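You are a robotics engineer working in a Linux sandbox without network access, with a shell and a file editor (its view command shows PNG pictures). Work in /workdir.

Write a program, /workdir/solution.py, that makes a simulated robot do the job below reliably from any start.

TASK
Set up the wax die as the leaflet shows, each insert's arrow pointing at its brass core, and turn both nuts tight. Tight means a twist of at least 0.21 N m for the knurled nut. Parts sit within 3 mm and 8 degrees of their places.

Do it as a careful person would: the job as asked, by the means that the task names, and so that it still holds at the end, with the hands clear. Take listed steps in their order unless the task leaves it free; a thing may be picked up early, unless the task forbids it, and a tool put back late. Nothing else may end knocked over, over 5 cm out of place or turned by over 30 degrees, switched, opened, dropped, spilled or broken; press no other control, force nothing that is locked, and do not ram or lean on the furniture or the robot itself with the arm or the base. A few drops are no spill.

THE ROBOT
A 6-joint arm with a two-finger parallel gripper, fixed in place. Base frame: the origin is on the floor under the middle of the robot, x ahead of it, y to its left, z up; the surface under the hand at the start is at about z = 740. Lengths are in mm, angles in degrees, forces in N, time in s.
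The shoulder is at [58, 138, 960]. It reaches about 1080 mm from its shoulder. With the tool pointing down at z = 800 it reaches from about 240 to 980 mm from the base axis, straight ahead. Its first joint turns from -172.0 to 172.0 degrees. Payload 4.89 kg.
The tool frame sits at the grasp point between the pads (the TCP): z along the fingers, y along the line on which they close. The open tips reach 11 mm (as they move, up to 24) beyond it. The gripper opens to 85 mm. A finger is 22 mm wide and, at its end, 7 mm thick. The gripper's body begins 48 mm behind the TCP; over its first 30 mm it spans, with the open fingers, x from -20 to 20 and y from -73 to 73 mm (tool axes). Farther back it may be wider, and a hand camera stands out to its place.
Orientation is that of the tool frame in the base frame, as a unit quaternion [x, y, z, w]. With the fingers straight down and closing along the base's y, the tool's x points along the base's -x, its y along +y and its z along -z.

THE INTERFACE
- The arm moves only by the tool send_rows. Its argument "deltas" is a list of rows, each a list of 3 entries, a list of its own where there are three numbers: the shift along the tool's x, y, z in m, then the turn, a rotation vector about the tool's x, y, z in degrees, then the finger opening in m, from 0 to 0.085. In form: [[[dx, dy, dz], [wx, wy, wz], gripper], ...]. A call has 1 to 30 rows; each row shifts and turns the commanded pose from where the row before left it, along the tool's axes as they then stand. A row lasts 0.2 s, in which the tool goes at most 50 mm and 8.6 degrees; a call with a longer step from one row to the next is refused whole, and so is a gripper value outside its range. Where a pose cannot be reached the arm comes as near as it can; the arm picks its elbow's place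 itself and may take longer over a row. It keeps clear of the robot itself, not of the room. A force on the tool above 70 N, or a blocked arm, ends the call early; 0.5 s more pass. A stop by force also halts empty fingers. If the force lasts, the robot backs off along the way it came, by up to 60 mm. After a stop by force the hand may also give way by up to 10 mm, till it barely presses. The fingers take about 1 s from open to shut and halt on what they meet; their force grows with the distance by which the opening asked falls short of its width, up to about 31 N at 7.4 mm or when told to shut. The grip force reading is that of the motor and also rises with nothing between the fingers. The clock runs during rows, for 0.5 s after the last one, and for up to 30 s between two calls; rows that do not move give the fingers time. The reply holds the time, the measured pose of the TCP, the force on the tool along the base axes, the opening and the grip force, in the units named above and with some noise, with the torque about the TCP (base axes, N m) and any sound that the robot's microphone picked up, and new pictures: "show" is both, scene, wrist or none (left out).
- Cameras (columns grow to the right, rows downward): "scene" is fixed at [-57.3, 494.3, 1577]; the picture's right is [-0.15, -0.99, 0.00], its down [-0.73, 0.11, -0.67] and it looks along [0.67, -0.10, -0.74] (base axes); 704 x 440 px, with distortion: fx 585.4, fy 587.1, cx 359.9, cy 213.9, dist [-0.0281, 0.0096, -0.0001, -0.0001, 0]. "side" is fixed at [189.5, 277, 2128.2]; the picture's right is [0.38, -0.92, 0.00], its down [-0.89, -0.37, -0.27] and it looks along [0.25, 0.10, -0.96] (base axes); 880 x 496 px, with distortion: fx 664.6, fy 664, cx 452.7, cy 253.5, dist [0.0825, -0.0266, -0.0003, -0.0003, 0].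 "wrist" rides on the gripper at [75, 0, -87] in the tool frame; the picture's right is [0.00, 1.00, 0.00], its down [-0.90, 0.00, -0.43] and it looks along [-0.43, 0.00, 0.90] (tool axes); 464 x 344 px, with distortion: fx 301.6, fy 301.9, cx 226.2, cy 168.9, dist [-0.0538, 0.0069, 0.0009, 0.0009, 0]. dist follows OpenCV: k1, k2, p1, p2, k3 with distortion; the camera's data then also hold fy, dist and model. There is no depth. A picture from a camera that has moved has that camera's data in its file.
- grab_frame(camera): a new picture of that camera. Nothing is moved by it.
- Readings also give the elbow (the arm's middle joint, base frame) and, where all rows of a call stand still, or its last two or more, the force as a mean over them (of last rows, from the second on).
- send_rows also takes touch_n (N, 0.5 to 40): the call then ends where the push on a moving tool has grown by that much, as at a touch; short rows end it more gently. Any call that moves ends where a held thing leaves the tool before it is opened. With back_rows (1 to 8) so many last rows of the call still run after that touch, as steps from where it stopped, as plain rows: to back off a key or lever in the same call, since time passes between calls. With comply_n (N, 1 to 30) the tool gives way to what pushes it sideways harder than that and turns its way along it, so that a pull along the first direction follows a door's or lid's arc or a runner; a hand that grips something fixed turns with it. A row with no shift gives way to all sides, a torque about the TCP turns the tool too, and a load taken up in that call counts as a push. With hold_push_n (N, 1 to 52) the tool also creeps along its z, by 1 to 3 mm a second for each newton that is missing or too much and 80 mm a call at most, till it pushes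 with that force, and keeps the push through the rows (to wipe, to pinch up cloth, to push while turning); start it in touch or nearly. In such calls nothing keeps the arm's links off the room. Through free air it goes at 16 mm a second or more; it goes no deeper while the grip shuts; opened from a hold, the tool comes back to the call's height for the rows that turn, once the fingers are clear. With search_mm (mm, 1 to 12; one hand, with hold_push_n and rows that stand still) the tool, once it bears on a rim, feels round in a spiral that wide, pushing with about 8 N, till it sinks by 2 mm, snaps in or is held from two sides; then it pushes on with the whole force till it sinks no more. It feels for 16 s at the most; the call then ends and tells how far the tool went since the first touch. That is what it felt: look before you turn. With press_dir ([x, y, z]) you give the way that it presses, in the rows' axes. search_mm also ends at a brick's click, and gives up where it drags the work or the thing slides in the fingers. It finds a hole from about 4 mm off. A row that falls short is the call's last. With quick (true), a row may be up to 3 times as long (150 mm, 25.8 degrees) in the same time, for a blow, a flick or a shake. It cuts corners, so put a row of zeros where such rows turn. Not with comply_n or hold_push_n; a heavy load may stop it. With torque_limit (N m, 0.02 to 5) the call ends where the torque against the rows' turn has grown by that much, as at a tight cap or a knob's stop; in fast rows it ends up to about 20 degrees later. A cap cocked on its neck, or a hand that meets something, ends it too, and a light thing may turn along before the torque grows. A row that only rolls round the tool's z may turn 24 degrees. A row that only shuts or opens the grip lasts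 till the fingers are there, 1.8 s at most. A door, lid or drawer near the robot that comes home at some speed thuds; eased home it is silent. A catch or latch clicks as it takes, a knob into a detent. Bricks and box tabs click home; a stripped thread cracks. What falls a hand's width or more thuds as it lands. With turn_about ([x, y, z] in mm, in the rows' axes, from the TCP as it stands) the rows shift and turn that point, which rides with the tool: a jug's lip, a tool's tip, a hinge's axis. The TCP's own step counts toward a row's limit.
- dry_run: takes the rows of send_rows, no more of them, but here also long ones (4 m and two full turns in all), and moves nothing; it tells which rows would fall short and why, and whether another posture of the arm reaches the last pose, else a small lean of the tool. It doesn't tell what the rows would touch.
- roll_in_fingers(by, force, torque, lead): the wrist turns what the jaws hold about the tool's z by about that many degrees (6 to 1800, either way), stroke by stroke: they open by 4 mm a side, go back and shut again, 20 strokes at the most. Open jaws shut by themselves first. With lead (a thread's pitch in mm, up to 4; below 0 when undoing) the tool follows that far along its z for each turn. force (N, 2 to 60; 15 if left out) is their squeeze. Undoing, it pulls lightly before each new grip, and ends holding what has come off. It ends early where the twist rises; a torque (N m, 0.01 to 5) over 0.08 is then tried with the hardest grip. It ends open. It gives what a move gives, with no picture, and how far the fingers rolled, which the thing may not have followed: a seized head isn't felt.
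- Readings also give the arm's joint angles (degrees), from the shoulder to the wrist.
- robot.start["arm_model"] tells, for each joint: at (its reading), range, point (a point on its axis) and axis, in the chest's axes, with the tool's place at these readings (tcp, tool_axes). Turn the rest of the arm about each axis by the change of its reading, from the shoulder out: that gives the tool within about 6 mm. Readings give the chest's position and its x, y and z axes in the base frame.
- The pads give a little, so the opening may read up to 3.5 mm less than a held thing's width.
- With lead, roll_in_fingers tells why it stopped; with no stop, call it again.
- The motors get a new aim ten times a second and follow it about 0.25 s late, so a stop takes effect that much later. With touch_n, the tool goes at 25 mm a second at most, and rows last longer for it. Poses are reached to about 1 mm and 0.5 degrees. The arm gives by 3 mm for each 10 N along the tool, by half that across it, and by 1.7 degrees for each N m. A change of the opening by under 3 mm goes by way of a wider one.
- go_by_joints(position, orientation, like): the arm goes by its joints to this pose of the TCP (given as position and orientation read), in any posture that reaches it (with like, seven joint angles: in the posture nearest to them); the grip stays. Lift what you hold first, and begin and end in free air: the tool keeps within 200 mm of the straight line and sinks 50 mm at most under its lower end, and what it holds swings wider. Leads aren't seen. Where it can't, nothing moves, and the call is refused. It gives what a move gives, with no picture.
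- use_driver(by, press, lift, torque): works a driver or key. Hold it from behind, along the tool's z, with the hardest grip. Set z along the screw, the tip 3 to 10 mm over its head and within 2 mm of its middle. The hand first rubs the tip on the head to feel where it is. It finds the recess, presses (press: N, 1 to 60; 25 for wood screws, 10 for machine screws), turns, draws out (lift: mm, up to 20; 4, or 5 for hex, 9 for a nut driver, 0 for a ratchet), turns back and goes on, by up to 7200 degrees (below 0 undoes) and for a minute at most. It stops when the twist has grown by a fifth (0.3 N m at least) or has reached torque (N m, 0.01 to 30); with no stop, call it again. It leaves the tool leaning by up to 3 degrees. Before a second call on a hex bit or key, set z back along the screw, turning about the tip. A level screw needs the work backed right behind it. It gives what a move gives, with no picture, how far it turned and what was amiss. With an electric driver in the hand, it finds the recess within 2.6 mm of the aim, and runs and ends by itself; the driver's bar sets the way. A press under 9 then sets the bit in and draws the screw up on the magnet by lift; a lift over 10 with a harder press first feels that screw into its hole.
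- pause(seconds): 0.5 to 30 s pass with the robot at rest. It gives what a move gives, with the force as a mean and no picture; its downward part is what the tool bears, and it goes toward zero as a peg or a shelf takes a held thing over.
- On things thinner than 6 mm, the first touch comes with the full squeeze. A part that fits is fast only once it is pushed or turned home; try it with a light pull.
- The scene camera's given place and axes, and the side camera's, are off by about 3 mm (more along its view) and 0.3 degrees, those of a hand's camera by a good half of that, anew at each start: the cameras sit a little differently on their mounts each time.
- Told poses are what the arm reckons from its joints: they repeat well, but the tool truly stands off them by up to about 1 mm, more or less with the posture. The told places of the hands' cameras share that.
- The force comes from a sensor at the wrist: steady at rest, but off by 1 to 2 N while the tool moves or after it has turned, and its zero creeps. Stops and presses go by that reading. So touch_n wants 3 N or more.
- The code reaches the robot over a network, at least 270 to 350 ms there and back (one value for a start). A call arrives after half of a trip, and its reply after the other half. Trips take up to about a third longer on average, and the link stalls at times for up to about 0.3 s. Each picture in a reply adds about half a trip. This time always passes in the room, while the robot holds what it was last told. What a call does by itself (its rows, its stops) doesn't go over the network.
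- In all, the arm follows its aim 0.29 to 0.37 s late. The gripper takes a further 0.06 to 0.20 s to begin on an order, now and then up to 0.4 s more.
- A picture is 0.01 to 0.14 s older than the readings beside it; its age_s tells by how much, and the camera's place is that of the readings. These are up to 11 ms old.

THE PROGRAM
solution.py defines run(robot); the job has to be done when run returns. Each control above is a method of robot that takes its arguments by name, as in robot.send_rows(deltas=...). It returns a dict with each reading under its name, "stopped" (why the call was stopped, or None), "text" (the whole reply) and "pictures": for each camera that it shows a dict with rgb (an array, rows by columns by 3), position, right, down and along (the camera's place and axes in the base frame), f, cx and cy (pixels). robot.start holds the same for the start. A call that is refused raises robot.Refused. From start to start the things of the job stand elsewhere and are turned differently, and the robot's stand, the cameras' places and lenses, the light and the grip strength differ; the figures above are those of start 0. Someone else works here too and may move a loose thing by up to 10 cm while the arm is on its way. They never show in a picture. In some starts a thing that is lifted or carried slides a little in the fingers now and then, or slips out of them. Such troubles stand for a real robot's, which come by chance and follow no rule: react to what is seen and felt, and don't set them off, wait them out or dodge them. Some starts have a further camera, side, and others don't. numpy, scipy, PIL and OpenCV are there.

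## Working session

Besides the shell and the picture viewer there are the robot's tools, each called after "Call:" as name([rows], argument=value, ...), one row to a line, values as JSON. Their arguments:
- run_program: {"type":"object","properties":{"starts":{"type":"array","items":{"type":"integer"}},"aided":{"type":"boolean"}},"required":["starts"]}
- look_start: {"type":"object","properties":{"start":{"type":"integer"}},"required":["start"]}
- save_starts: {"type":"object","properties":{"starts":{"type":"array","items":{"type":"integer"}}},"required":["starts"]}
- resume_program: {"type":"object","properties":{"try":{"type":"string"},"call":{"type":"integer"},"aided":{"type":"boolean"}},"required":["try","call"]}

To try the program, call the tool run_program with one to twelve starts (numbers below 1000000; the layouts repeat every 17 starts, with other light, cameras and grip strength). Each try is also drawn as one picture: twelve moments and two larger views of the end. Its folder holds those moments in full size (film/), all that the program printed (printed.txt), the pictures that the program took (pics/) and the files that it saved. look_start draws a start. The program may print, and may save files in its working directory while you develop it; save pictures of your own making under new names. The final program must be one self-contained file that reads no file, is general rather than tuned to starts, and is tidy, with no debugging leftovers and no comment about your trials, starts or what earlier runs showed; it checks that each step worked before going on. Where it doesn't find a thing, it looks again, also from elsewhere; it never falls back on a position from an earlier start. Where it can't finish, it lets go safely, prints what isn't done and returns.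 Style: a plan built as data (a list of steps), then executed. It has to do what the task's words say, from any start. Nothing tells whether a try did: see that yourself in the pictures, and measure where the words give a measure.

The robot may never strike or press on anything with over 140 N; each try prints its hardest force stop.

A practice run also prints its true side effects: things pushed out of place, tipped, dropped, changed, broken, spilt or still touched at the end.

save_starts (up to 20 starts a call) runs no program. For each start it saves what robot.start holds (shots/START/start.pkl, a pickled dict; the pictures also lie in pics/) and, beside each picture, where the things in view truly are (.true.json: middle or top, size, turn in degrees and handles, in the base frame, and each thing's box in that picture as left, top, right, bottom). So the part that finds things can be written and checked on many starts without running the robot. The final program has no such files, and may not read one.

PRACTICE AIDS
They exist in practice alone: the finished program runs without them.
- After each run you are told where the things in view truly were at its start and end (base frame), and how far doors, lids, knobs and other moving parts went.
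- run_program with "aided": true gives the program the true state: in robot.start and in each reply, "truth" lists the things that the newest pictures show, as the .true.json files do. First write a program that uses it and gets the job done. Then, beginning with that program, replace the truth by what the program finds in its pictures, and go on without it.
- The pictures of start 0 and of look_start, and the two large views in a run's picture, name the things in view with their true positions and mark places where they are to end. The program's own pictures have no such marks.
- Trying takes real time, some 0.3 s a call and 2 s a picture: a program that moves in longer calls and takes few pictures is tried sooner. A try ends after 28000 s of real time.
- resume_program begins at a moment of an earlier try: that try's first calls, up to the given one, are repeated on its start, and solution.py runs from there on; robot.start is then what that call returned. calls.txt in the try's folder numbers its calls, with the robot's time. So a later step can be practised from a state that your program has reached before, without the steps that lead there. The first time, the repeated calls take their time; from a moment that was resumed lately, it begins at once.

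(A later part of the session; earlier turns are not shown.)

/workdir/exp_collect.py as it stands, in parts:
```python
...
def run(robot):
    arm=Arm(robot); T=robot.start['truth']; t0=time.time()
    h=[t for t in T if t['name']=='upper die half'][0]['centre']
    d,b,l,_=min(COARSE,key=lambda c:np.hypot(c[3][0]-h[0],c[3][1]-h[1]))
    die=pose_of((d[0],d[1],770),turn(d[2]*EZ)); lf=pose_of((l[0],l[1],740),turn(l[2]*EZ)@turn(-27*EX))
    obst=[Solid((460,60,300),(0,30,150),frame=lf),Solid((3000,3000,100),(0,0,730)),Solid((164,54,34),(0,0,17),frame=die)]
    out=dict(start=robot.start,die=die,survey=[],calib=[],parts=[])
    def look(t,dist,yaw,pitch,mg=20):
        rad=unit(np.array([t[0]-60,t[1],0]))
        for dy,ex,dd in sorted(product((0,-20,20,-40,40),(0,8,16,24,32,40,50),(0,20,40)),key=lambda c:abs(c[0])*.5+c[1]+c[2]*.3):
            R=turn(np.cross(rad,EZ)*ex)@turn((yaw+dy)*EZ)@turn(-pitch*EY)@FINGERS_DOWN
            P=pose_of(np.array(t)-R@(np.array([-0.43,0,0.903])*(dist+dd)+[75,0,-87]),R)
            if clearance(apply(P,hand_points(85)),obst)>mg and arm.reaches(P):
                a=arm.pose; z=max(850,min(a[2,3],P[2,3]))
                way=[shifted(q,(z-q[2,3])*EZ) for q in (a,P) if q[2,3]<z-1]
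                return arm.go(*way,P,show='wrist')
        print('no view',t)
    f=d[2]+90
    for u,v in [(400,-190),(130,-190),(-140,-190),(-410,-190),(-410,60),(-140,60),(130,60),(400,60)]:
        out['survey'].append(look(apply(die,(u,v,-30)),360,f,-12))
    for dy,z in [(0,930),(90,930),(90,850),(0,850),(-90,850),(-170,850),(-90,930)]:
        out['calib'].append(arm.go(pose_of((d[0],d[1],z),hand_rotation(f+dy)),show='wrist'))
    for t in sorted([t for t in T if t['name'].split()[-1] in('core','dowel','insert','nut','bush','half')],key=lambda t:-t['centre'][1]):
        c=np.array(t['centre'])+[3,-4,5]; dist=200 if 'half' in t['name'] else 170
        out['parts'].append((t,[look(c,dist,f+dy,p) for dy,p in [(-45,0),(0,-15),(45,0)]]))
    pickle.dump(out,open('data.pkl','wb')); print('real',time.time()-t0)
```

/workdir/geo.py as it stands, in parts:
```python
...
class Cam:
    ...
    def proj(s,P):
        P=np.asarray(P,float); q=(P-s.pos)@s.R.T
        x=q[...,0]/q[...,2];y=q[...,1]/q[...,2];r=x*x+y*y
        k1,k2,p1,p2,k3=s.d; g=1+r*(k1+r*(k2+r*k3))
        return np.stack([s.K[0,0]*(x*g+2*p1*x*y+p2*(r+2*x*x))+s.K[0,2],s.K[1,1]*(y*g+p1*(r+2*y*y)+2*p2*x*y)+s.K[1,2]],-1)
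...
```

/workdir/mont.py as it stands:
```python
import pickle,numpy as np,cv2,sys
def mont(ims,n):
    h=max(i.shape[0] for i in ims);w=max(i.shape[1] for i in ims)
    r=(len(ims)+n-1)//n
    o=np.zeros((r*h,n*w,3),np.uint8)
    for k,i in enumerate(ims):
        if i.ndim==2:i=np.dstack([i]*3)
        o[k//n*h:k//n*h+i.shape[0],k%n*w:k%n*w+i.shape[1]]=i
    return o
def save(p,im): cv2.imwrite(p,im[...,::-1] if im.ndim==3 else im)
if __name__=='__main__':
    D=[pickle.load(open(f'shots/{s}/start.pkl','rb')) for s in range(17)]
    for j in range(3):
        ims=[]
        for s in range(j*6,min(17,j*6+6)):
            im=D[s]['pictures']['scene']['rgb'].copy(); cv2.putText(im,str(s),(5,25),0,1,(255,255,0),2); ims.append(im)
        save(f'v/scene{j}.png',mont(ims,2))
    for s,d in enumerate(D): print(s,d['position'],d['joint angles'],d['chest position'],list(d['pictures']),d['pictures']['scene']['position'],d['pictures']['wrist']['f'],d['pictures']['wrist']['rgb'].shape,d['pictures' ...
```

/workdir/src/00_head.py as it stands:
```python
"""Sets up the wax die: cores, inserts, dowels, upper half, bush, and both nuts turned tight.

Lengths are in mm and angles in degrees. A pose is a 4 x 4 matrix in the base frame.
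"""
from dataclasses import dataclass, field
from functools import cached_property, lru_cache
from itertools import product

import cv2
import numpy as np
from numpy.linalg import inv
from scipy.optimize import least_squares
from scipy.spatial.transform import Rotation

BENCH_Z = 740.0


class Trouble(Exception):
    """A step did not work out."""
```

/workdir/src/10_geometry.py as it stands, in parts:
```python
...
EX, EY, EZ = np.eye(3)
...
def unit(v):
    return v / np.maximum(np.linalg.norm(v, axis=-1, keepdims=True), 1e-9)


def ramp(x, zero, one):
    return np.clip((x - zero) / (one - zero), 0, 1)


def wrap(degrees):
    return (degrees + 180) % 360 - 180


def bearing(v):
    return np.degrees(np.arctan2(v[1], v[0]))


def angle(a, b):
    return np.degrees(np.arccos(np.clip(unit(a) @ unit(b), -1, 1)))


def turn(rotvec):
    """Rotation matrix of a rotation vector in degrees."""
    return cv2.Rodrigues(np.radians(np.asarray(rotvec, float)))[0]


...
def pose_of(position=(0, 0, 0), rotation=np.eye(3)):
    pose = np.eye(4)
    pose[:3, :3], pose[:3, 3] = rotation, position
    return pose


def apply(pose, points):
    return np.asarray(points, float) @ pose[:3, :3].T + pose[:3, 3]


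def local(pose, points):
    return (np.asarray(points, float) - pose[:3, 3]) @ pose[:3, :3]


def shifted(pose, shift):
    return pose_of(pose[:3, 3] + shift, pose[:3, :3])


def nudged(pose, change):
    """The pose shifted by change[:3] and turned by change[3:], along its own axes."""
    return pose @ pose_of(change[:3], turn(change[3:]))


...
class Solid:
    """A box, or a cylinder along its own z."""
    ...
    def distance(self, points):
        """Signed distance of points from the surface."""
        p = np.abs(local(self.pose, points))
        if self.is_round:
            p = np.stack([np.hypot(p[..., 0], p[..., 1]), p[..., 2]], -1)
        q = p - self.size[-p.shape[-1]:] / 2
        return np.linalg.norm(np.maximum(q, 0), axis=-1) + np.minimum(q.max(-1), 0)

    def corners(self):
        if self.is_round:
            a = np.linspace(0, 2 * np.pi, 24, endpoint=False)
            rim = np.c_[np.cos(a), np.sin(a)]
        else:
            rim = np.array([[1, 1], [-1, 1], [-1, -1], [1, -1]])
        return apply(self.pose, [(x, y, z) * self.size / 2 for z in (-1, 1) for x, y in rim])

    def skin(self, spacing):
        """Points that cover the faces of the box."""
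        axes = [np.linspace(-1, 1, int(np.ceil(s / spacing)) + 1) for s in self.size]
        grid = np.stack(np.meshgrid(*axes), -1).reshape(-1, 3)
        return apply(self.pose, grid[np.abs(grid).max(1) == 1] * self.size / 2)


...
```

```bash
cd /workdir; cat > t5.py <<'E'
from geo import *; from mont import *
import glob
exec(open('src/00_head.py').read()+open('src/10_geometry.py').read())
np.set_printoptions(suppress=True,precision=2,linewidth=200)
im=np.full((900,1100,3),255,np.uint8)
def f(r,P):
    c=Cam(r['pictures']['wrist']);l=np.log(cv2.GaussianBlur(c.rgb.astype(np.float32),(0,0),0.8)+6);uv=c.proj(P).round().astype(int).reshape(-1,2)
    uv=uv[(uv[:,0]>0)&(uv[:,0]<464)&(uv[:,1]>0)&(uv[:,1]<344)]
    q=l[uv[:,1],uv[:,0]];return np.c_[q[:,0]-q[:,1],q[:,2]-q[:,1],q[:,1]],c.rgb[uv[:,1],uv[:,0]]
for fn in sorted(glob.glob('data/*.pkl')):
    D=pickle.load(open(fn,'rb'))
    top=apply(D['die'],[(x,y,0) for x in range(-60,61,5) for y in range(-20,21,5)])
    pl=apply(D['die'],[(x,-39,-22) for x in range(-60,61,5)])
    W=np.array([np.median(f(r,top)[0],0) for r in D['calib']]); w=np.median(W,0)
    m=np.array([np.median(f(r,apply(D['die'],[(x,y,-30) for x in range(-100,101,5) for y in(-100,-80,80,100)]))[0],0) for r in D['calib']])
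    print(fn[5:],w,W.std(0),'plate',np.median(f(D['calib'][0],pl)[0],0)-w,'mat',m.mean(0)-w,m.std(0))
    for t,V in D['parts']:
        for r in V:
            P=np.array(t['centre'])+np.random.uniform(-1,1,(150,3))*[16,16,16]
            for q,c in zip(*f(r,P)):
                cv2.circle(im,(int(600+400*(q[0]-w[0])),int(250-400*(q[1]-w[1]))),1,[int(x) for x in c],-1)
for a in np.arange(-1.5,1.6,.25):
    cv2.line(im,(int(600+400*a),0),(int(600+400*a),900),(255,0,0) if a==0 else (170,170,255),1);cv2.line(im,(0,int(250-400*a)),(1100,int(250-400*a)),(255,0,0) if a==0 else (170,170,255),1)
save('v/a.png',im)
E
python3 t5.py
```

```text
18.pkl [ 0.04 -0.02  5.15] [0.01 0.01 0.19] plate [-0.    0.02 -0.74] mat [-0.56 -0.13 -0.46] [0.03 0.03 0.04]
19.pkl [-0.02  0.01  5.08] [0.01 0.01 0.2 ] plate [ 0.    0.03 -0.75] mat [-0.6  -0.14 -0.41] [0.03 0.   0.04]
21.pkl [-0.    0.03  5.04] [0.   0.01 0.22] plate [ 0.    0.03 -0.67] mat [-0.6  -0.14 -0.44] [0.03 0.01 0.05]
22.pkl [ 0.02 -0.03  5.06] [0.   0.01 0.13] plate [ 0.    0.02 -0.75] mat [-0.59 -0.15 -0.37] [0.04 0.   0.04]
23.pkl [ 0.1  -0.08  4.96] [0.01 0.01 0.2 ] plate [ 0.    0.02 -0.74] mat [-0.59 -0.15 -0.47] [0.03 0.   0.05]
26.pkl [ 0.03 -0.04  5.14] [0.01 0.02 0.18] plate [ 0.    0.02 -0.73] mat [-0.6  -0.16 -0.39] [0.03 0.01 0.05]
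27.pkl [ 0.01 -0.04  4.99] [0.   0.01 0.18] plate [-0.    0.02 -0.69] mat [-0.6  -0.15 -0.47] [0.02 0.   0.05]
28.pkl [-0.01  0.    4.98] [0.   0.   0.24] plate [-0.01  0.01 -0.73] mat [-0.6  -0.15 -0.45] [0.02 0.   0.06]
30.pkl [ 0.01 -0.01  4.92] [0.01 0.01 0.21] plate [-0.11 -0.01 -0.65] mat [-0.6  -0.14 -0.47] [0.04 0.   0.06]
32.pkl [ 0.02 -0.01  5.28] [0.01 0.01 0.18] plate [ 0.    0.02 -0.72] mat [-0.58 -0.16 -0.43] [0.03 0.   0.08]
33.pkl [ 0.09 -0.06  4.8 ] [0.01 0.01 0.19] plate [-0.    0.02 -0.73] mat [-0.61 -0.15 -0.38] [0.03 0.   0.04]
7.pkl [-0.   -0.06  5.1 ] [0.   0.02 0.23] plate [-0.    0.01 -0.79] mat [-0.6  -0.15 -0.38] [0.03 0.   0.05]
8.pkl [-0.02  0.03  5.  ] [0.01 0.01 0.2 ] plate [-0.    0.03 -0.71] mat [-0.61 -0.15 -0.45] [0.03 0.   0.04]
```

View /workdir/v/a.png

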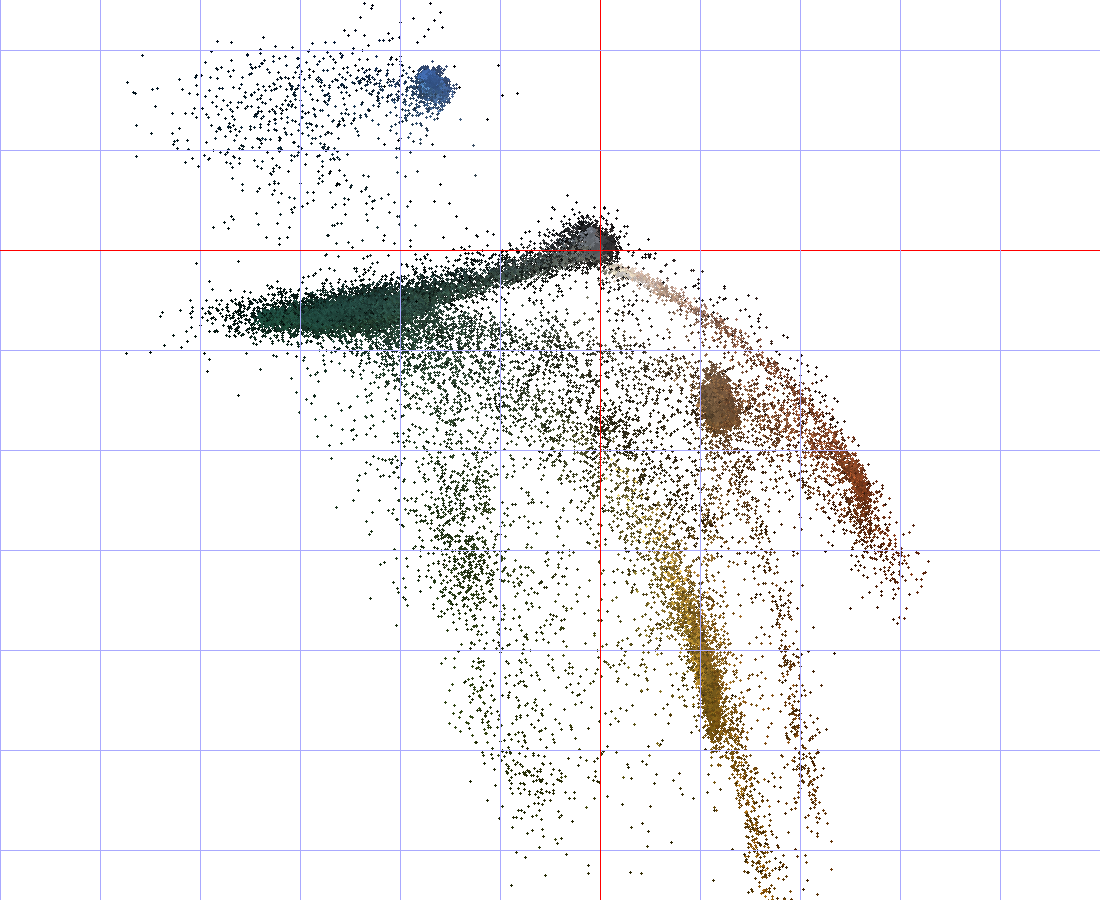

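```bash
cd /workdir; cat > src/20_shapes.py <<'E'


# ---------------------------------------------------------------- shapes of the things

def circle(x, y, diameter):
    a = np.linspace(0, 2 * np.pi, 24, endpoint=False)
    return np.c_[np.cos(a), np.sin(a)] * diameter / 2 + (x, y)


def oblong(x, y, length, width):
    return np.array([[1, 1], [-1, 1], [-1, -1], [1, -1]]) * (length / 2, width / 2) + (x, y)


def both_ways(*outlines):
    return tuple(side * outline for outline in outlines for side in (1, -1))


def cylinder(diameter, height, middle=(0, 0, 0)):
    return Solid((diameter, diameter, height), middle, is_round=True)


@dataclass(frozen=True, eq=False)
class Kind:
    """A sort of thing. Its frame sits in its middle, with z up when it stands upright."""
    name: str
    size: tuple
    colour: str
    solids: tuple           # the first is the one that bears the top face
    marks: tuple = ()       # outlines on the top face
    bevel: float = 0.0
    bite: float = 0.0       # how far the fingertips reach below the top
    tumbles: tuple = ()     # turns from upright in which it can also rest
    reversible: bool = False  # alike at both ends

    @property
    def height(self):
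        return self.size[2]

    @property
    def is_round(self):
        return self.solids[0].is_round


CORE = Kind("ring core", (20, 20, 34), "brass", (cylinder(20, 34),),
            bevel=1.0, bite=14, tumbles=(90 * EY,), reversible=True)
INSERT = Kind("head insert", (18, 10, 32), "copper", (Solid((18, 10, 32)),),
              marks=(np.array([[0, 4.2], [-6.5, -3.8], [6.5, -3.8]]),),
              bevel=0.5, bite=12, tumbles=(90 * EX, 90 * EY))
DOWEL = Kind("guide dowel", (8, 8, 32), "black", (cylinder(8, 32),),
             bevel=1.0, bite=11, tumbles=(90 * EY,), reversible=True)
BUSH = Kind("nozzle bush", (22, 22, 24), "brass",
            (cylinder(22, 12, (0, 0, 6)), cylinder(10, 12, (0, 0, -6))),
            marks=(circle(0, 0, 13),), bevel=1.0, bite=10, tumbles=(62 * EY, 90 * EY, 180 * EY))
NUT = Kind("knurled nut", (28, 28, 16), "steel", (cylinder(27.5, 16),),
           marks=(circle(0, 0, 8.4),), bite=12, tumbles=(90 * EY,), reversible=True)
UPPER_HALF = Kind("upper die half", (164, 54, 16), "blue", (Solid((164, 54, 16)),),
                  marks=(circle(0, 0, 10.4),) + both_ways(
                      circle(25, 0, 20.8), oblong(25, 18.25, 19, 11), circle(-47, 16, 9),
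                      circle(68, 0, 9.4)), bite=12)
DIE = Kind("lower die half", (164, 54, 30), "steel",
           (Solid((164.4, 54.4, 22), (0, 0, 4)), Solid((220, 96, 8), (0, 0, -11)),
            cylinder(8, 34, (68, 0, 32)), cylinder(8, 34, (-68, 0, 32)),
            *(cylinder(9, 3, (x, y, -5.5)) for x in (-99, 99) for y in (-37, 37))),
           marks=both_ways(circle(25, 0, 24.2), oblong(25, 18.25, 18.4, 10.4), circle(-47, 16, 8.2)))
BLOCK = Kind("parts block", (210, 104, 18), "wood", (Solid((210, 104, 18)),))
BLOCK_HOLE_DEPTH = 12
LEAFLET_WIDTH = 420
LEAFLET_SOLIDS = (Solid((LEAFLET_WIDTH + 20, 120, 300), (0, 60, 150), frame=pose_of(rotation=turn(-27 * EX))),
                  Solid((LEAFLET_WIDTH + 20, 80, 265), (0, 170, 132)))


@dataclass(eq=False)
class Thing:
    kind: Kind
    pose: np.ndarray
    sunk: float = 0.0       # length of its foot that is hidden in a hole
    score: float = 0.0      # how well the pictures bear it out, 0 to 1

    @property
    def middle(self):
        return self.pose[:3, 3]

    @property
    def tilt(self):
        return angle(self.pose[:3, 2], EZ)

    def moved_to(self, pose):
        return Thing(self.kind, pose, self.sunk, self.score)

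    def solids(self):
        """Its solids in the base frame, without what is sunk."""
        result = []
        for solid in self.kind.solids:
            x, y, z = solid.pose[:3, 3]
            top = z + solid.size[2] / 2
            foot = max(z - solid.size[2] / 2, self.sunk - self.kind.height / 2)
            if top > foot + 0.1:
                size = (*solid.size[:2], top - foot)
                result.append(Solid(size, (x, y, (top + foot) / 2), solid.is_round, self.pose))
        return result

    def on_top(self, outline):
        return apply(self.pose, np.c_[outline, np.full(len(outline), self.kind.height / 2)])

    def shows_top(self, eye):
        return angle(local(self.pose, eye) - self.kind.height / 2 * EZ, EZ) < 80

    def lowest(self):
        return min(solid.corners()[:, 2].min() for solid in Thing(self.kind, self.pose).solids())

    def edges(self, eye, top_only=False):
        """Points, directions and weights along the edges that face the eye."""
        lines = []
        for solid in self.solids()[:1 if top_only else None]:
            slim = solid.size - (0, 0, min(2 * self.kind.bevel, solid.size[2] - 0.05))
            foot, top = np.split(Solid(slim, is_round=solid.is_round, frame=solid.pose).corners(), 2)
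            axis = solid.pose[:3, 2]
            following = np.roll(np.arange(len(top)), -1)
            side_seen = (np.cross(top[following] - top, axis) * (eye - top)).sum(1) > 0
            for i, j in enumerate(following):
                if side_seen[i] or (eye - top[i]) @ axis > 0:
                    lines.append((top[i], top[j], 1.0))
                if top_only:
                    continue
                if side_seen[i] or (eye - foot[i]) @ axis < 0:
                    lines.append((foot[i], foot[j], 0.3 if self.tilt < 30 else 1.0))
                if side_seen[i] != side_seen[j]:
                    lines.append((foot[j], top[j], 0.7))
        if self.shows_top(eye):
            for mark in map(self.on_top, self.kind.marks):
                lines += [(a, b, 1.0) for a, b in zip(mark, np.roll(mark, -1, 0))]
        rows = []
        for a, b, weight in lines:
            length = np.linalg.norm(b - a)
            count = int(np.clip(length / 2, 1, 30))
            rows += [(*(a + (b - a) * k / (count + 1)), *((b - a) / length), weight)
                     for k in range(1, count + 1)]
        rows = np.array(rows)
        return rows[:, :3], rows[:, 3:6], rows[:, 6]


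def tip_reach(opening):
    """How far the fingertips stand beyond the TCP."""
    return min(24.0, np.sqrt(57.15 ** 2 - (opening / 2 - 4.9) ** 2) - 32)


def hand_solids(opening):
    """Fingers, gripper body and hand camera in the tool frame; the first six are the fingers."""
    tip, inner = tip_reach(opening), opening / 2
    fingers = [Solid((width, thickness, length), (0, side * (inner + thickness / 2), tip - back))
               for width, thickness, length, back in ((22, 7, 14, 7), (22, 14, 26, 25), (40, 32, 30, 53))
               for side in (1, -1)]
    return fingers + [Solid((40, 146, 30), (0, 0, -63)), Solid((84, 130, 60), (0, 0, -108)),
                      Solid((100, 100, 170), (0, 0, -220)), Solid((65, 50, 50), (72, 0, -100))]


@lru_cache(None)
def hand_points(opening):
    return np.vstack([s.skin(max(4, s.size.min() / 4)) for s in hand_solids(opening)])
E
cat > src/30_vision.py <<'E'


# ---------------------------------------------------------------- seeing

MAT_TINT = np.array([-0.60, -0.15])     # log(red / green) and log(blue / green) of the bench mat


@dataclass
class Camera:
    """What has been learnt about a camera: its colour cast and how it really sits on its mount."""
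    cast: np.ndarray = None
    mount: np.ndarray = field(default_factory=lambda: np.zeros(6))


class View:
    """One picture, with its geometry and its maps of colours."""

    def __init__(self, picture, camera, fingers=()):
        self.camera = camera
        self.fingers = fingers
        self.rgb = np.asarray(picture["rgb"])
        axes = np.array([picture["right"], picture["down"], picture["along"]], float).T
        self.told = pose_of(picture["position"], Rotation.from_matrix(axes).as_matrix())
        self.focus = np.array([picture["f"], picture.get("fy", picture["f"])], float)
        self.centre = np.array([picture["cx"], picture["cy"]], float)
        self.distortion = np.array(picture.get("dist", np.zeros(5)), float)
        self.smooth = cv2.GaussianBlur(self.rgb.astype(np.float32), (0, 0), 0.8)

    @property
    def pose(self):
        return nudged(self.told, self.camera.mount)

    @property
    def eye(self):
        return self.pose[:3, 3]

    def project(self, points):
        p = local(self.pose, points)
        x, y = (np.clip(p[..., i] / np.maximum(p[..., 2], 1.0), -2, 2) for i in (0, 1))
        k1, k2, p1, p2, k3 = self.distortion
        r = x * x + y * y
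        gain = 1 + r * (k1 + r * (k2 + r * k3))
        return np.stack([x * gain + 2 * p1 * x * y + p2 * (r + 2 * x * x),
                         y * gain + 2 * p2 * x * y + p1 * (r + 2 * y * y)], -1) * self.focus + self.centre

    def point_at(self, pixel, z):
        """Where the ray of a pixel meets the height z."""
        plain = ((pixel - self.centre) / self.focus).reshape(1, 1, 2)
        ray = self.pose[:3, :3] @ np.append(cv2.undistortPoints(plain, np.eye(3), self.distortion), 1)
        return self.eye + ray * (z - self.eye[2]) / min(ray[2], -0.05)

    def scale(self, point):
        """Pixels for each mm at a point."""
        return self.focus[0] / max(local(self.pose, point)[2], 1.0)

    def paint(self, canvas, points, origin=(0, 0), value=1):
        hull = cv2.convexHull(np.round((self.project(points) - origin) * 16).astype(np.int32))
        return cv2.fillConvexPoly(canvas, hull, value, shift=4)

    def read(self, image, points):
        return sample(image, self.project(points))

    @cached_property
    def free(self):
        """1 where the picture isn't covered by the fingers."""
        free = np.zeros(self.rgb.shape[:2], np.float32)
        free[3:-3, 3:-3] = 1
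        for solid in self.fingers:
            self.paint(free, Solid(solid.size + 2, frame=solid.pose).corners(), value=0)
        return free

    def tint(self):
        level = np.log(self.smooth + 6)
        return level[..., ::2] - level[..., 1:2]

    def mat_cast(self):
        """The colour cast as judged from the mat."""
        tint = self.tint()
        green = (np.abs(tint - MAT_TINT) < (0.3, 0.17)).all(-1)
        return np.median(tint[green], 0) - MAT_TINT if green.sum() > 500 else np.zeros(2)

    @cached_property
    def maps(self):
        """For each material, how much each pixel looks like it, 0 to 1."""
        cast = self.mat_cast() if self.camera.cast is None else self.camera.cast
        red, blue = np.moveaxis(self.tint() - cast.astype(np.float32), -1, 0)
        mat = ramp(red, -0.25, -0.4) * ramp(blue, 0.1, 0.02) * ramp(blue, -0.36, -0.27)
        level = np.log(self.smooth.max(-1) + 6)
        level -= np.median(level[mat > 0.5] if (mat > 0.5).sum() > 500 else level)
        grey = ramp(np.hypot(red, blue), 0.3, 0.15)
        white = ramp(np.hypot(red, blue), 0.45, 0.25) * ramp(level, 0.1, 0.35)
        span = int(7 * self.focus[0] / max(self.eye[2] - BENCH_Z - 30, 90))
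        disc = cv2.getStructuringElement(cv2.MORPH_ELLIPSE, (2 * span + 1,) * 2)
        dip = cv2.morphologyEx(level, cv2.MORPH_BLACKHAT, disc)
        copper = ramp(red, 0.38, 0.48) * ramp(red + blue, -0.4, -0.25)
        shaded_copper = ramp(red, -0.3, -0.15) * ramp(blue, -0.18, -0.28) * ramp(level, -0.1, -0.3)
        return {
            "mat": mat * ramp(level, -0.8, -0.5),
            "brass": ramp(blue, -0.42, -0.6) * ramp(red + blue, -0.25, -0.45),
            "copper": np.maximum(copper, np.maximum(white, shaded_copper) * cv2.dilate(copper, disc)),
            "black": ramp(dip, 0.12, 0.45) * ramp(level, -0.1, -0.4) * ramp(np.abs(blue + 0.05), 0.3, 0.2),
            "steel": grey * ramp(level, -0.3, -0.05),
            "plate": grey * ramp(level, 0.1, -0.15),
            "blue": ramp(blue, 0.1, 0.25) * ramp(red, -0.1, -0.25),
            "wood": ramp(np.hypot(red - 0.3, blue + 0.38), 0.25, 0.15),
            "white": white,
            "hole": ramp(dip, 0.15, 0.45),
            "level": level,
        }


def sample(image, pixels, how=cv2.INTER_LINEAR):
    flat = np.atleast_2d(pixels).astype(np.float32)
    flat = flat.reshape(-1, flat.shape[-2], 2)
    return cv2.remap(image, flat, None, how).reshape(pixels.shape[:-1] + image.shape[2:])


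def hidden(points, eye, solids):
    """Which of the points lie behind one of the solids."""
    steps = np.r_[1.5:20:2, 22:70:4]
    path = points[:, None] + unit(eye - points)[:, None] * steps[:, None]
    result = np.zeros(len(points), bool)
    for solid in solids:
        if solid.distance(points).min() < 50:
            result |= (solid.distance(path) < -0.6).any(1)
    return result


def match_edges(thing, view, reach, others=(), top_only=False):
    """Seeks each edge of a thing across its line in the picture, up to `reach` mm either way.

    Gives the edge points in the thing's frame, the pixels found, the directions of search,
    the weights of the points and how distinct each edge is.
    """
    points, along, weight = thing.edges(view.eye, top_only)
    weight = weight * (view.read(view.free, points) > 0.99)
    weight *= ~hidden(points, view.eye, list(others) + (thing.solids() if len(thing.kind.solids) > 1 else []))
    pixels = view.project(points)
    across = unit(view.project(points + 0.1 * along) - pixels)[:, ::-1] * (1, -1)
    reach = max(2.0, reach * view.scale(thing.middle))
    steps = np.arange(-round(2 * reach) - 3, round(2 * reach) + 4) / 2
    profile = sample(view.smooth, pixels[:, None] + across[:, None] * steps[:, None], cv2.INTER_CUBIC)
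    slope = np.linalg.norm(profile[:, 4:] - profile[:, :-4], axis=2)
    before, at, after = slope[:, :-2], slope[:, 1:-1], slope[:, 2:]
    steps = steps[3:-3]
    peaks = at * (at >= before) * (at >= after)
    best = np.arange(len(points)), (np.sqrt(peaks) * np.exp(-0.5 * (steps / reach) ** 2)).argmax(1)
    bend = np.maximum(2 * at[best] - before[best] - after[best], 1e-6)
    offset = steps[best[1]] + np.clip((after[best] - before[best]) / bend, -1, 1) / 4
    distinct = ramp(peaks[best] / np.sqrt(np.abs(profile).mean((1, 2)) + 10), 0.4, 1.4)
    return local(thing.pose, points), pixels + across * offset[:, None], across, weight, distinct


def fit(thing, views, slack, reaches=(2.5, 1.5, 0.8), others=(), top_only=False, camera=None):
    """The thing, moved so that its edges lie on those in the views.

    `slack` tells how far it may be expected to shift along and turn about its own axes.
    With `camera`, that camera's seat on its mount is fitted too.
    """
    spread = np.r_[slack, (1.5, 1.5, 2.5, 0.2, 0.2, 0.2) if camera else ()]
    state = np.r_[np.zeros(6), camera.mount if camera else ()] / spread

    def posed(values):
        if camera:
            camera.mount = values[6:] * spread[6:]
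        return nudged(thing.pose, values[:6] * spread[:6])

    def misses(values, matches):
        pose = posed(values)
        return np.concatenate([((view.project(apply(pose, points)) - found) * across).sum(1)
                               for view, (points, found, across, _, _) in zip(views, matches)])

    for reach in reaches:
        current = thing.moved_to(posed(state))
        matches = [match_edges(current, view, reach, others, top_only) for view in views]
        weight = np.concatenate([m[3] * m[4] for m in matches])
        tolerance = max(0.5, 0.4 * reach * np.mean([view.scale(thing.middle) for view in views]))
        for _ in range(3):
            miss = misses(state, matches)
            slopes = np.array([misses(state + 1e-3 * e, matches) - miss for e in np.eye(len(state))]) / 1e-3
            trust = weight / (1 + (miss / tolerance) ** 2) / (2 * tolerance) ** 2
            state = state - np.linalg.solve((slopes * trust) @ slopes.T + np.eye(len(state)),
                                            (slopes * trust) @ miss + state)
    return thing.moved_to(posed(state))


def likeness(thing, view, spots):
    """How well the colours of a view suit the thing with its middle at each of the spots."""
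    kind = thing.kind
    scale = view.scale(thing.middle)
    rim = max(2, round(2.5 * scale))
    origin = view.project(thing.middle)
    outlines = [solid.corners() for solid in thing.solids()]
    if kind is NUT and thing.tilt < 30:     # its flanks mirror the mat
        outlines = [np.split(outlines[0], 2)[1]]
    half = int(min(np.abs(view.project(np.vstack(outlines)) - origin).max(), 300)) + rim + 2
    body = np.zeros((2 * half + 1,) * 2, np.float32)
    for outline in outlines:
        view.paint(body, outline, origin - half)
    surround = cv2.dilate(body, cv2.getStructuringElement(cv2.MORPH_ELLIPSE, (2 * rim + 1,) * 2)) - body
    holes = np.zeros_like(body)
    if kind in (NUT, UPPER_HALF) and thing.shows_top(view.eye):
        for mark in kind.marks:
            if np.ptp(mark[:, 0]) < 12:
                view.paint(holes, thing.on_top(0.7 * mark + 0.3 * mark.mean(0)), origin - half)
            view.paint(body, thing.on_top(mark), origin - half, 0)
    pixels = np.clip(view.project(spots), 0, view.rgb.shape[1::-1])
    corner = np.floor(pixels.reshape(-1, 2).min(0))
    size = tuple(int(s) for s in np.ptp(pixels.reshape(-1, 2), axis=0) + 2 * half + 3)

    def share(image, region):
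        window = cv2.warpAffine(image, np.c_[np.eye(2), half - corner], size)
        total = cv2.matchTemplate(window, region, cv2.TM_CCORR)
        return np.clip(sample(total, pixels - corner) / max(region.sum(), 1), 0, 1)

    colour = view.maps[kind.colour] * view.free
    result = share(colour, body) / np.maximum(share(view.free, body), 0.4) * (1 - share(colour, surround))
    return result * np.sqrt(share(view.maps["hole"], holes)) if holes.any() else result


def with_arrow(insert, views):
    """The insert, turned over within its own outline so that its arrow is where the views show it."""
    def evidence(thing):
        arrow = INSERT.marks[0]
        inside = np.array([w for w in product(range(1, 7), repeat=3) if sum(w) == 8]) / 8 @ arrow
        total = 0.0
        for view in views:
            facing = max(0.0, unit(view.eye - thing.middle) @ thing.pose[:3, 2] - 0.1)
            points = thing.on_top(inside)
            total += facing * np.mean((view.read(view.maps["white"], points) - 0.25) * view.read(view.free, points))
        return total

    turns = (0 * EZ, 180 * EX, 180 * EY, 180 * EZ)
    return max((insert.moved_to(insert.pose @ pose_of(rotation=turn(t))) for t in turns), key=evidence)


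def has_funnel(thing, views):
    """Whether the top of a brass part is hollow, as the bush's is, or flat, as a core's."""
    points = thing.on_top(np.vstack([circle(0, 0, d) for d in (3, 6, 9, 12)]))
    swings = [np.std(view.read(view.maps["level"], points)) + 2 * np.std(view.read(view.tint(), points)[:, 0])
              for view in views]
    return np.median(swings) > 0.1


def judged(thing, views, others=()):
    """The thing with its score: the share of its edges and colours that the views bear out."""
    scores = []
    for view in views:
        points, found, _, weight, distinct = match_edges(thing, view, 1.5, others)
        miss = np.linalg.norm(view.project(apply(thing.pose, points)) - found, axis=1)
        allowed = max(1.0, 0.6 * view.scale(thing.middle))
        borne_out = (weight * distinct * ramp(miss, 2 * allowed, allowed)).sum() / max(weight.sum(), 3)
        scores.append(np.sqrt(borne_out) * likeness(thing, view, thing.middle[None])[0])
    score = float(np.mean(scores))
    if thing.kind in (CORE, BUSH) and thing.tilt < 30 and has_funnel(thing, views) != (thing.kind is BUSH):
        score *= 0.5
    return Thing(thing.kind, thing.pose, thing.sunk, score)


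def recognise(kind, guess, views, floors, others=(), radius=25.0):
    """The likeliest pose of a part near a guess. `floors` lists (height, sunk) that it may rest at."""
    offsets = np.arange(-radius, radius + 1)
    grid = np.stack(np.meshgrid(offsets, offsets, [0.0]), -1).reshape(len(offsets), -1, 3)

    def best_of(tumbles):
        trials = []
        for tumble, (floor, sunk) in product(tumbles, floors):
            on_end = abs(turn(tumble)[2, 2]) > 0.99
            if sunk and not on_end:
                continue
            step = 360 if on_end and kind.is_round else 4 if kind is UPPER_HALF else 15
            for yaw in range(0, 360 if kind is BUSH else 180, step):
                thing = Thing(kind, pose_of((*guess[:2], 0), turn(yaw * EZ) @ turn(tumble)), sunk)
                thing.pose[2, 3] = floor - thing.lowest()
                scores = np.mean([likeness(thing, view, thing.middle + grid) for view in views], 0)
                shift = grid.reshape(-1, 3)[scores.argmax()]
                trials.append((Thing(kind, shifted(thing.pose, shift), sunk, scores.max()), on_end))
        results = []
        for thing, on_end in sorted(trials, key=lambda t: -t[0].score)[:3]:
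            if kind is INSERT:
                thing = with_arrow(thing, views)
            lean = 0.3 if on_end else 8
            slack = (3, 3, 1.5 if on_end else 3, lean, lean, 0.1 if kind.is_round else 8)
            results.append(judged(fit(thing, views, slack, (3, 2, 1.5, 0.8), others), views, others))
        return max(results, key=lambda t: t.score)

    upright = best_of([0 * EZ])
    if upright.score > 0.75 or not kind.tumbles:
        return upright
    tumbled = best_of(kind.tumbles)
    return tumbled if tumbled.score > upright.score + 0.05 else upright


def sightings(kind, view):
    """Places where a view shows a patch of the colour and roughly the size of a part."""
    mask = (view.maps[kind.colour] * view.free > 0.5).astype(np.uint8)
    _, _, stats, middles = cv2.connectedComponentsWithStats(cv2.morphologyEx(mask, cv2.MORPH_OPEN, np.ones((3, 3))))
    a, b, c = sorted(kind.size)
    least = 0.3 * (b * c if kind in (NUT, UPPER_HALF) else a * b)
    places = [view.point_at(middle, BENCH_Z + 0.7 * kind.height) for middle in middles[1:]]
    return [place for place, area in zip(places, stats[1:, cv2.CC_STAT_AREA])
            if least < area / view.scale(place) ** 2 < 2.5 * b * c]


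def find_pattern(views, patches, yaws, middle, extent):
    """Seeks a pattern of oblong patches of colour on the bench; gives its score and pose.

    A patch is (material, height, outer size, inner size left out, offset across).
    """
    cell = 4.0
    steps = np.arange(-extent, extent, cell)
    grid = np.stack(np.meshgrid(middle[0] + steps, middle[1] + steps, [BENCH_Z]), -1)[:, :, 0]
    plans = []
    for material, height, *_ in patches:
        seen = sum(view.read(view.free, grid + height * EZ) for view in views)
        total = sum(view.read(view.maps[material] * view.free, grid + height * EZ) for view in views)
        plans.append(total / np.maximum(seen, 1))
    best = (0.0, np.eye(4))
    for yaw in yaws:
        scores = 1.0
        for plan, (_, _, outer, inner, offset) in zip(plans, patches):
            n = int((np.hypot(*outer) / 2 + abs(offset)) / cell) + 1
            cells = np.stack(np.meshgrid(*[np.arange(-n, n + 1) * cell] * 2), -1)
            spans = 2 * np.abs(cells @ turn(yaw * EZ)[:2, :2] - (0, offset))
            kernel = ((spans < outer).all(-1) & ~(spans < inner).all(-1)).astype(np.float32)
            scores = scores * cv2.filter2D(plan, -1, kernel / kernel.sum(), borderType=cv2.BORDER_CONSTANT)
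        if scores.max() > best[0]:
            best = (scores.max(), pose_of(grid.reshape(-1, 3)[scores.argmax()], turn(yaw * EZ)))
    return best


DIE_PATTERN = (("steel", 30, (160, 50), (0, 0), 0), ("plate", 8, (216, 92), (160, 50), 0),
               ("mat", 4, (280, 160), (240, 120), 0))
BLOCK_PATTERN = (("wood", 18, (210, 104), (0, 0), 0), ("mat", 9, (260, 154), (226, 120), 0))
LEAFLET_PATTERN = (("white", 0, (LEAFLET_WIDTH, 16), (0, 0), 8), ("mat", 0, (LEAFLET_WIDTH, 16), (0, 0), -8))
E
cat > dev.py <<'E'
import glob,pickle,time,sys
for f in sorted(glob.glob('/workdir/src/*.py')): exec(compile(open(f).read(),f,'exec'))
from mont import mont,save
np.set_printoptions(suppress=True,precision=2,linewidth=200)
KINDS={k.name:k for k in (CORE,INSERT,DOWEL,BUSH,NUT,UPPER_HALF)}
def tool(r): return pose_of(r['position'],Rotation.from_quat(r['orientation']).as_matrix())
def mk(r,cam): return View(r['pictures']['wrist'],cam,[s.at(tool(r)) for s in hand_solids(r['opening'])[:6]])
def overlay(th,v,n=90,k=3,others=()):
    u=v.project(th.middle); im=cv2.resize(cv2.getRectSubPix(v.rgb,(n,n),tuple(u)),None,fx=k,fy=k,interpolation=cv2.INTER_CUBIC)
    im=(255*(im/255.)**.75).astype(np.uint8)
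    p,f,a,w,d=match_edges(th,v,1,others)
    for q,ww in zip(v.project(apply(th.pose,p)),w):
        if ww>0:
            x,y=np.round((q-u+n/2)*k-.5).astype(int)
            if 0<=x<n*k and 0<=y<n*k: im[y:y+2,x:x+2]=(255,0,255)
    return im
def calib(D):
    cam=Camera(); vs=[mk(r,cam) for r in D['calib']+D['survey'][5:7]]
    sc,p=find_pattern(vs[:1],DIE_PATTERN,np.arange(-55,-35,2),D['die'][:3,3],200)
    die=fit(Thing(DIE,shifted(p,15*EZ)),vs[:1],(5,5,2,.1,.1,3),(6,4,2,1),top_only=True)
    die.pose[2,3]=755
    die=fit(die,vs,(5,5,.3,.15,.15,3),(4,3,2,1,.8),top_only=True,camera=cam)
    pts=die.on_top(np.array(list(product(range(-60,61,5),range(-20,21,5)))))
    cam.cast=np.median(np.vstack([v.read(v.tint(),pts) for v in vs[:7]]),0)
    return cam,die,sc
E
cat > t6.py <<'E'
from dev import *
ims=[]
for fn in sorted(glob.glob('data/*.pkl')):
    D=pickle.load(open(fn,'rb')); t0=time.time(); cam,die,sc=calib(D)
    sv=[mk(r,cam) for r in D['survey']]
    bs,bp=find_pattern(sv,BLOCK_PATTERN,range(0,180,4),die.middle,500)
    bv=[v for v in sv if v.read(v.free,bp[:3,3])>.5]
    block=fit(Thing(BLOCK,shifted(bp,9*EZ)),bv,(5,5,.5,.1,.1,3),(5,3,2),top_only=True)
    ls,lp=find_pattern(sv,LEAFLET_PATTERN,range(-65,-25,1),die.middle,500)
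    print(fn,round(sc,2),die.middle,cam.mount,'block',round(bs,2),block.middle,'leaf',round(ls,2),apply(lp,(0,96,0))[:2],round(bearing(lp[:3,0])),round(time.time()-t0,1))
    out=[]
    for t,V in D['parts']:
        k=KINDS[t['name']]; vs=[mk(r,cam) for r in (V[0],V[2])]; g=np.array(t['centre'])+[6,-8,0]
        fl=[(740,0)]
        if die.solids()[1].distance(g)<35: fl.append((748,0))
        if block.solids()[0].distance(g)<35: fl+=[(746,12),(758,0)]
        oth=die.solids()+block.solids()
        th=recognise(k,g,vs,fl,oth); e=th.middle-t['centre']
        s=f"{k.name.split()[-1]} {th.score:.2f}"
        if np.abs(e).max()>1.6 or th.tilt>3: s+=f" ERR{e} t{th.tilt:.0f}"
        if k is INSERT: s+=f" y{wrap(bearing(th.pose[:3,0])-t['yaw']):.0f}"
        if k in(CORE,BUSH): s+=f"/{recognise(BUSH if k is CORE else CORE,g,vs,fl,oth).score:.2f}"
        out.append(s)
        if th.score<.62 or th.tilt>3: ims+=[overlay(th,v,80,2,oth) for v in vs]
    print('   ',', '.join(out),round(time.time()-t0,1))
save('v/a.png',mont(ims[:40],10))
E
python3 t6.py
```

```text
data/18.pkl 0.5 [620.22 322.07 755.31] [ 1.03 -1.31 -1.6   0.03  0.15 -0.07] block 0.84 [482.47 488.39 749.09] leaf 0.69 [820.1  489.96] -45 5.1
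    dowel 0.76 ERR[ 1.77  0.47 -0.25] t0, core 0.73 ERR[ 1.61  0.4  -1.01] t0/0.36, insert 0.68 y-180, core 0.71/0.36, insert 0.57 ERR[ 1.84  0.   -0.31] t0 y-179, bush 0.88/0.29, dowel 0.76 ERR[ 1.95  0.35 -0.4 ] t0, half 0.91 ERR[1.64 0.69 0.41] t0, nut 0.88, nut 0.77 21.6
data/19.pkl 0.65 [723.77 358.06 754.97] [ 1.82 -1.97 -2.38 -0.26  0.12 -0.04] block 0.81 [586.01 524.09 748.66] leaf 0.83 [948.  461.4] -42 4.1
    core 0.72/0.36, insert 0.76 y178, core 0.78/0.49, dowel 0.78, insert 0.59 y179, bush 0.86/0.23, dowel 0.78, nut 0.87, nut 0.87, half 0.90 26.3
data/21.pkl 0.64 [687.79 462.7  755.21] [ 0.73 -1.    0.68 -0.13  0.14  0.01] block 0.93 [494.54 590.42 749.19] leaf 0.79 [875.67 650.58] -45 4.5
    dowel 0.77, core 0.68 ERR[-1.88 -0.7  -1.27] t0/0.36, insert 0.74 y-178, dowel 0.78, core 0.69/0.37, insert 0.61 ERR[-1.74 -0.9   0.06] t0 y-180, bush 0.85 ERR[-1.84 -0.76 -0.54] t0/0.29, nut 0.89, nut 0.90, half 0.90 16.8
data/22.pkl 0.7 [617.91 464.7  754.98] [ 0.93  0.17  1.52 -0.1  -0.05 -0.08] block 0.9 [479.97 630.94 749.  ] leaf 0.81 [808.12 642.17] -47 6.4
    core 0.67/0.34, core 0.77/0.33, insert 0.55 y178, dowel 0.37 ERR[-1.05  4.53 -7.  ] t0, insert 0.58 y-178, bush 0.86/0.22, nut 0.89, dowel 0.80, nut 0.83, half 0.92 19.0
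data/23.pkl 0.61 [760.09 392.73 754.98] [-0.92  0.92 -1.87  0.18  0.17  0.04] block 0.89 [599.2  559.82 749.  ] leaf 0.79 [965.56 538.94] -43 4.4
    dowel 0.79, insert 0.56 y-178, core 0.72/0.47, core 0.72/0.40, insert 0.60 y178, dowel 0.66, nut 0.89, bush 0.87/0.22, nut 0.89, half 0.93 21.8
data/26.pkl 0.73 [725.77 355.82 754.95] [ 0.18 -1.69  0.44 -0.21  0.09  0.13] block 0.82 [588.29 521.81 748.71] leaf 0.79 [871.98 581.29] -47 3.5
    dowel 0.78 ERR[ 1.29 -1.93 -0.54] t0, core 0.74/0.36, bush 0.88 ERR[ 1.73 -1.68 -0.88] t0/0.38, insert 0.60 ERR[ 1.6  -1.12 -0.32] t0 y180, core 0.79 ERR[ 1.13 -2.13 -0.81] t0/0.46, insert 0.76 y178, dowel 0.79 ERR[ 1.4  -1.69 -0.6 ] t0, nut 0.87, half 0.93 ERR[ 0.88 -1.63  0.15] t0, nut 0.86 18.7
data/27.pkl 0.69 [796.02 358.42 754.94] [ 0.39  0.87  0.83 -0.03  0.09 -0.14] block 0.89 [658.06 524.55 748.83] leaf 0.82 [999.36 526.66] -48 3.1
    core 0.80 ERR[ 0.78  1.85 -0.34] t0/0.39, insert 0.59 y-179, core 0.72/0.33, insert 0.55 y-180, bush 0.88/0.22, dowel 0.61, half 0.92, dowel 0.79, nut 0.89, nut 0.69 15.5
data/28.pkl 0.61 [654.73 358.46 755.02] [ 0.5   0.58 -1.82 -0.14  0.05 -0.15] block 0.85 [476.1  489.86 748.97] leaf 0.67 [851.79 481.15] -46 4.0
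    dowel 0.75, core 0.76/0.47, insert 0.71 y178, core 0.69/0.35, insert 0.63 y177, bush 0.86/0.31, dowel 0.72, nut 0.89, half 0.87, nut 0.81 20.4
data/30.pkl 0.65 [725.   429.93 754.96] [ 0.53  0.8  -1.57  0.21  0.06 -0.04] block 0.86 [586.68 596.09 748.92] leaf 0.77 [907.69 626.99] -44 3.2
    bush 0.86/0.28, core 0.75 ERR[-0.83  1.71 -0.9 ] t0/0.52, insert 0.62 ERR[0.49 1.95 0.01] t0 y-179, dowel 0.74, core 0.68 ERR[-0.18  2.06 -1.17] t0/0.37, half 0.88 ERR[ 0.8   2.07 -0.27] t0, dowel 0.75 ERR[-0.03  1.61 -0.62] t0, insert 0.59 ERR[ 0.53  2.18 -0.07] t0 y178, nut 0.88 ERR[ 0.11  2.03 -0.05] t0, nut 0.87 ERR[0.94 1.71 0.42] t0 18.9
data/32.pkl 0.66 [758.77 463.99 755.07] [ 1.28  1.22 -0.18 -0.12  0.11  0.08] block 0.91 [600.96 626.74 748.94] leaf 0.79 [1015.01  551.33] -42 3.4
    insert 0.50 y179, dowel 0.74, core 0.69/0.34, insert 0.77 ERR[-1.92  1.21 -0.19] t0 y-178, core 0.64/0.40, bush 0.83/0.26, dowel 0.77, half 0.89, nut 0.87, nut 0.87 15.2
data/33.pkl 0.66 [761.19 321.23 754.93] [ 1.38  0.83 -0.28 -0.19  0.09 -0.22] block 0.85 [626.38 500.87 748.61] leaf 0.84 [950.24 507.92] -46 3.0
    core 0.77/0.37, insert 0.56 y-180, core 0.81/0.48, dowel 0.79, insert 0.75 y180, dowel 0.77, bush 0.85/0.40, nut 0.90, half 0.92, nut 0.89 18.0
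data/7.pkl 0.66 [619.69 392.97 755.26] [-0.06  1.61  2.8   0.05 -0.12  0.  ] block 0.89 [390.01 518.44 749.02] leaf 0.79 [831.57 560.85] -45 4.0
    bush 0.86/0.23, insert 0.57 y178, core 0.71/0.33, core 0.67/0.37, dowel 0.53 ERR[ 0.99  0.47 -0.27] t91, insert 0.73 y180, dowel 0.55, nut 0.89, half 0.88, nut 0.87 19.8
data/8.pkl 0.62 [760.81 321.99 755.31] [ 0.16 -0.39 -3.06 -0.38  0.15 -0.1 ] block 0.83 [619.43 499.68 748.87] leaf 0.73 [868.69 593.87] -45 5.2
    core 0.00 ERR[ 15.99 -32.42  -0.12] t0/0.00, core 0.81/0.50, insert 0.77 y178, dowel 0.78, insert 0.62 ERR[0.54 0.23 1.73] t0 y174, dowel 0.68, bush 0.79 ERR[1.22 0.27 0.63] t60/0.37, nut 0.89, half 0.89, nut 0.87 21.5
```

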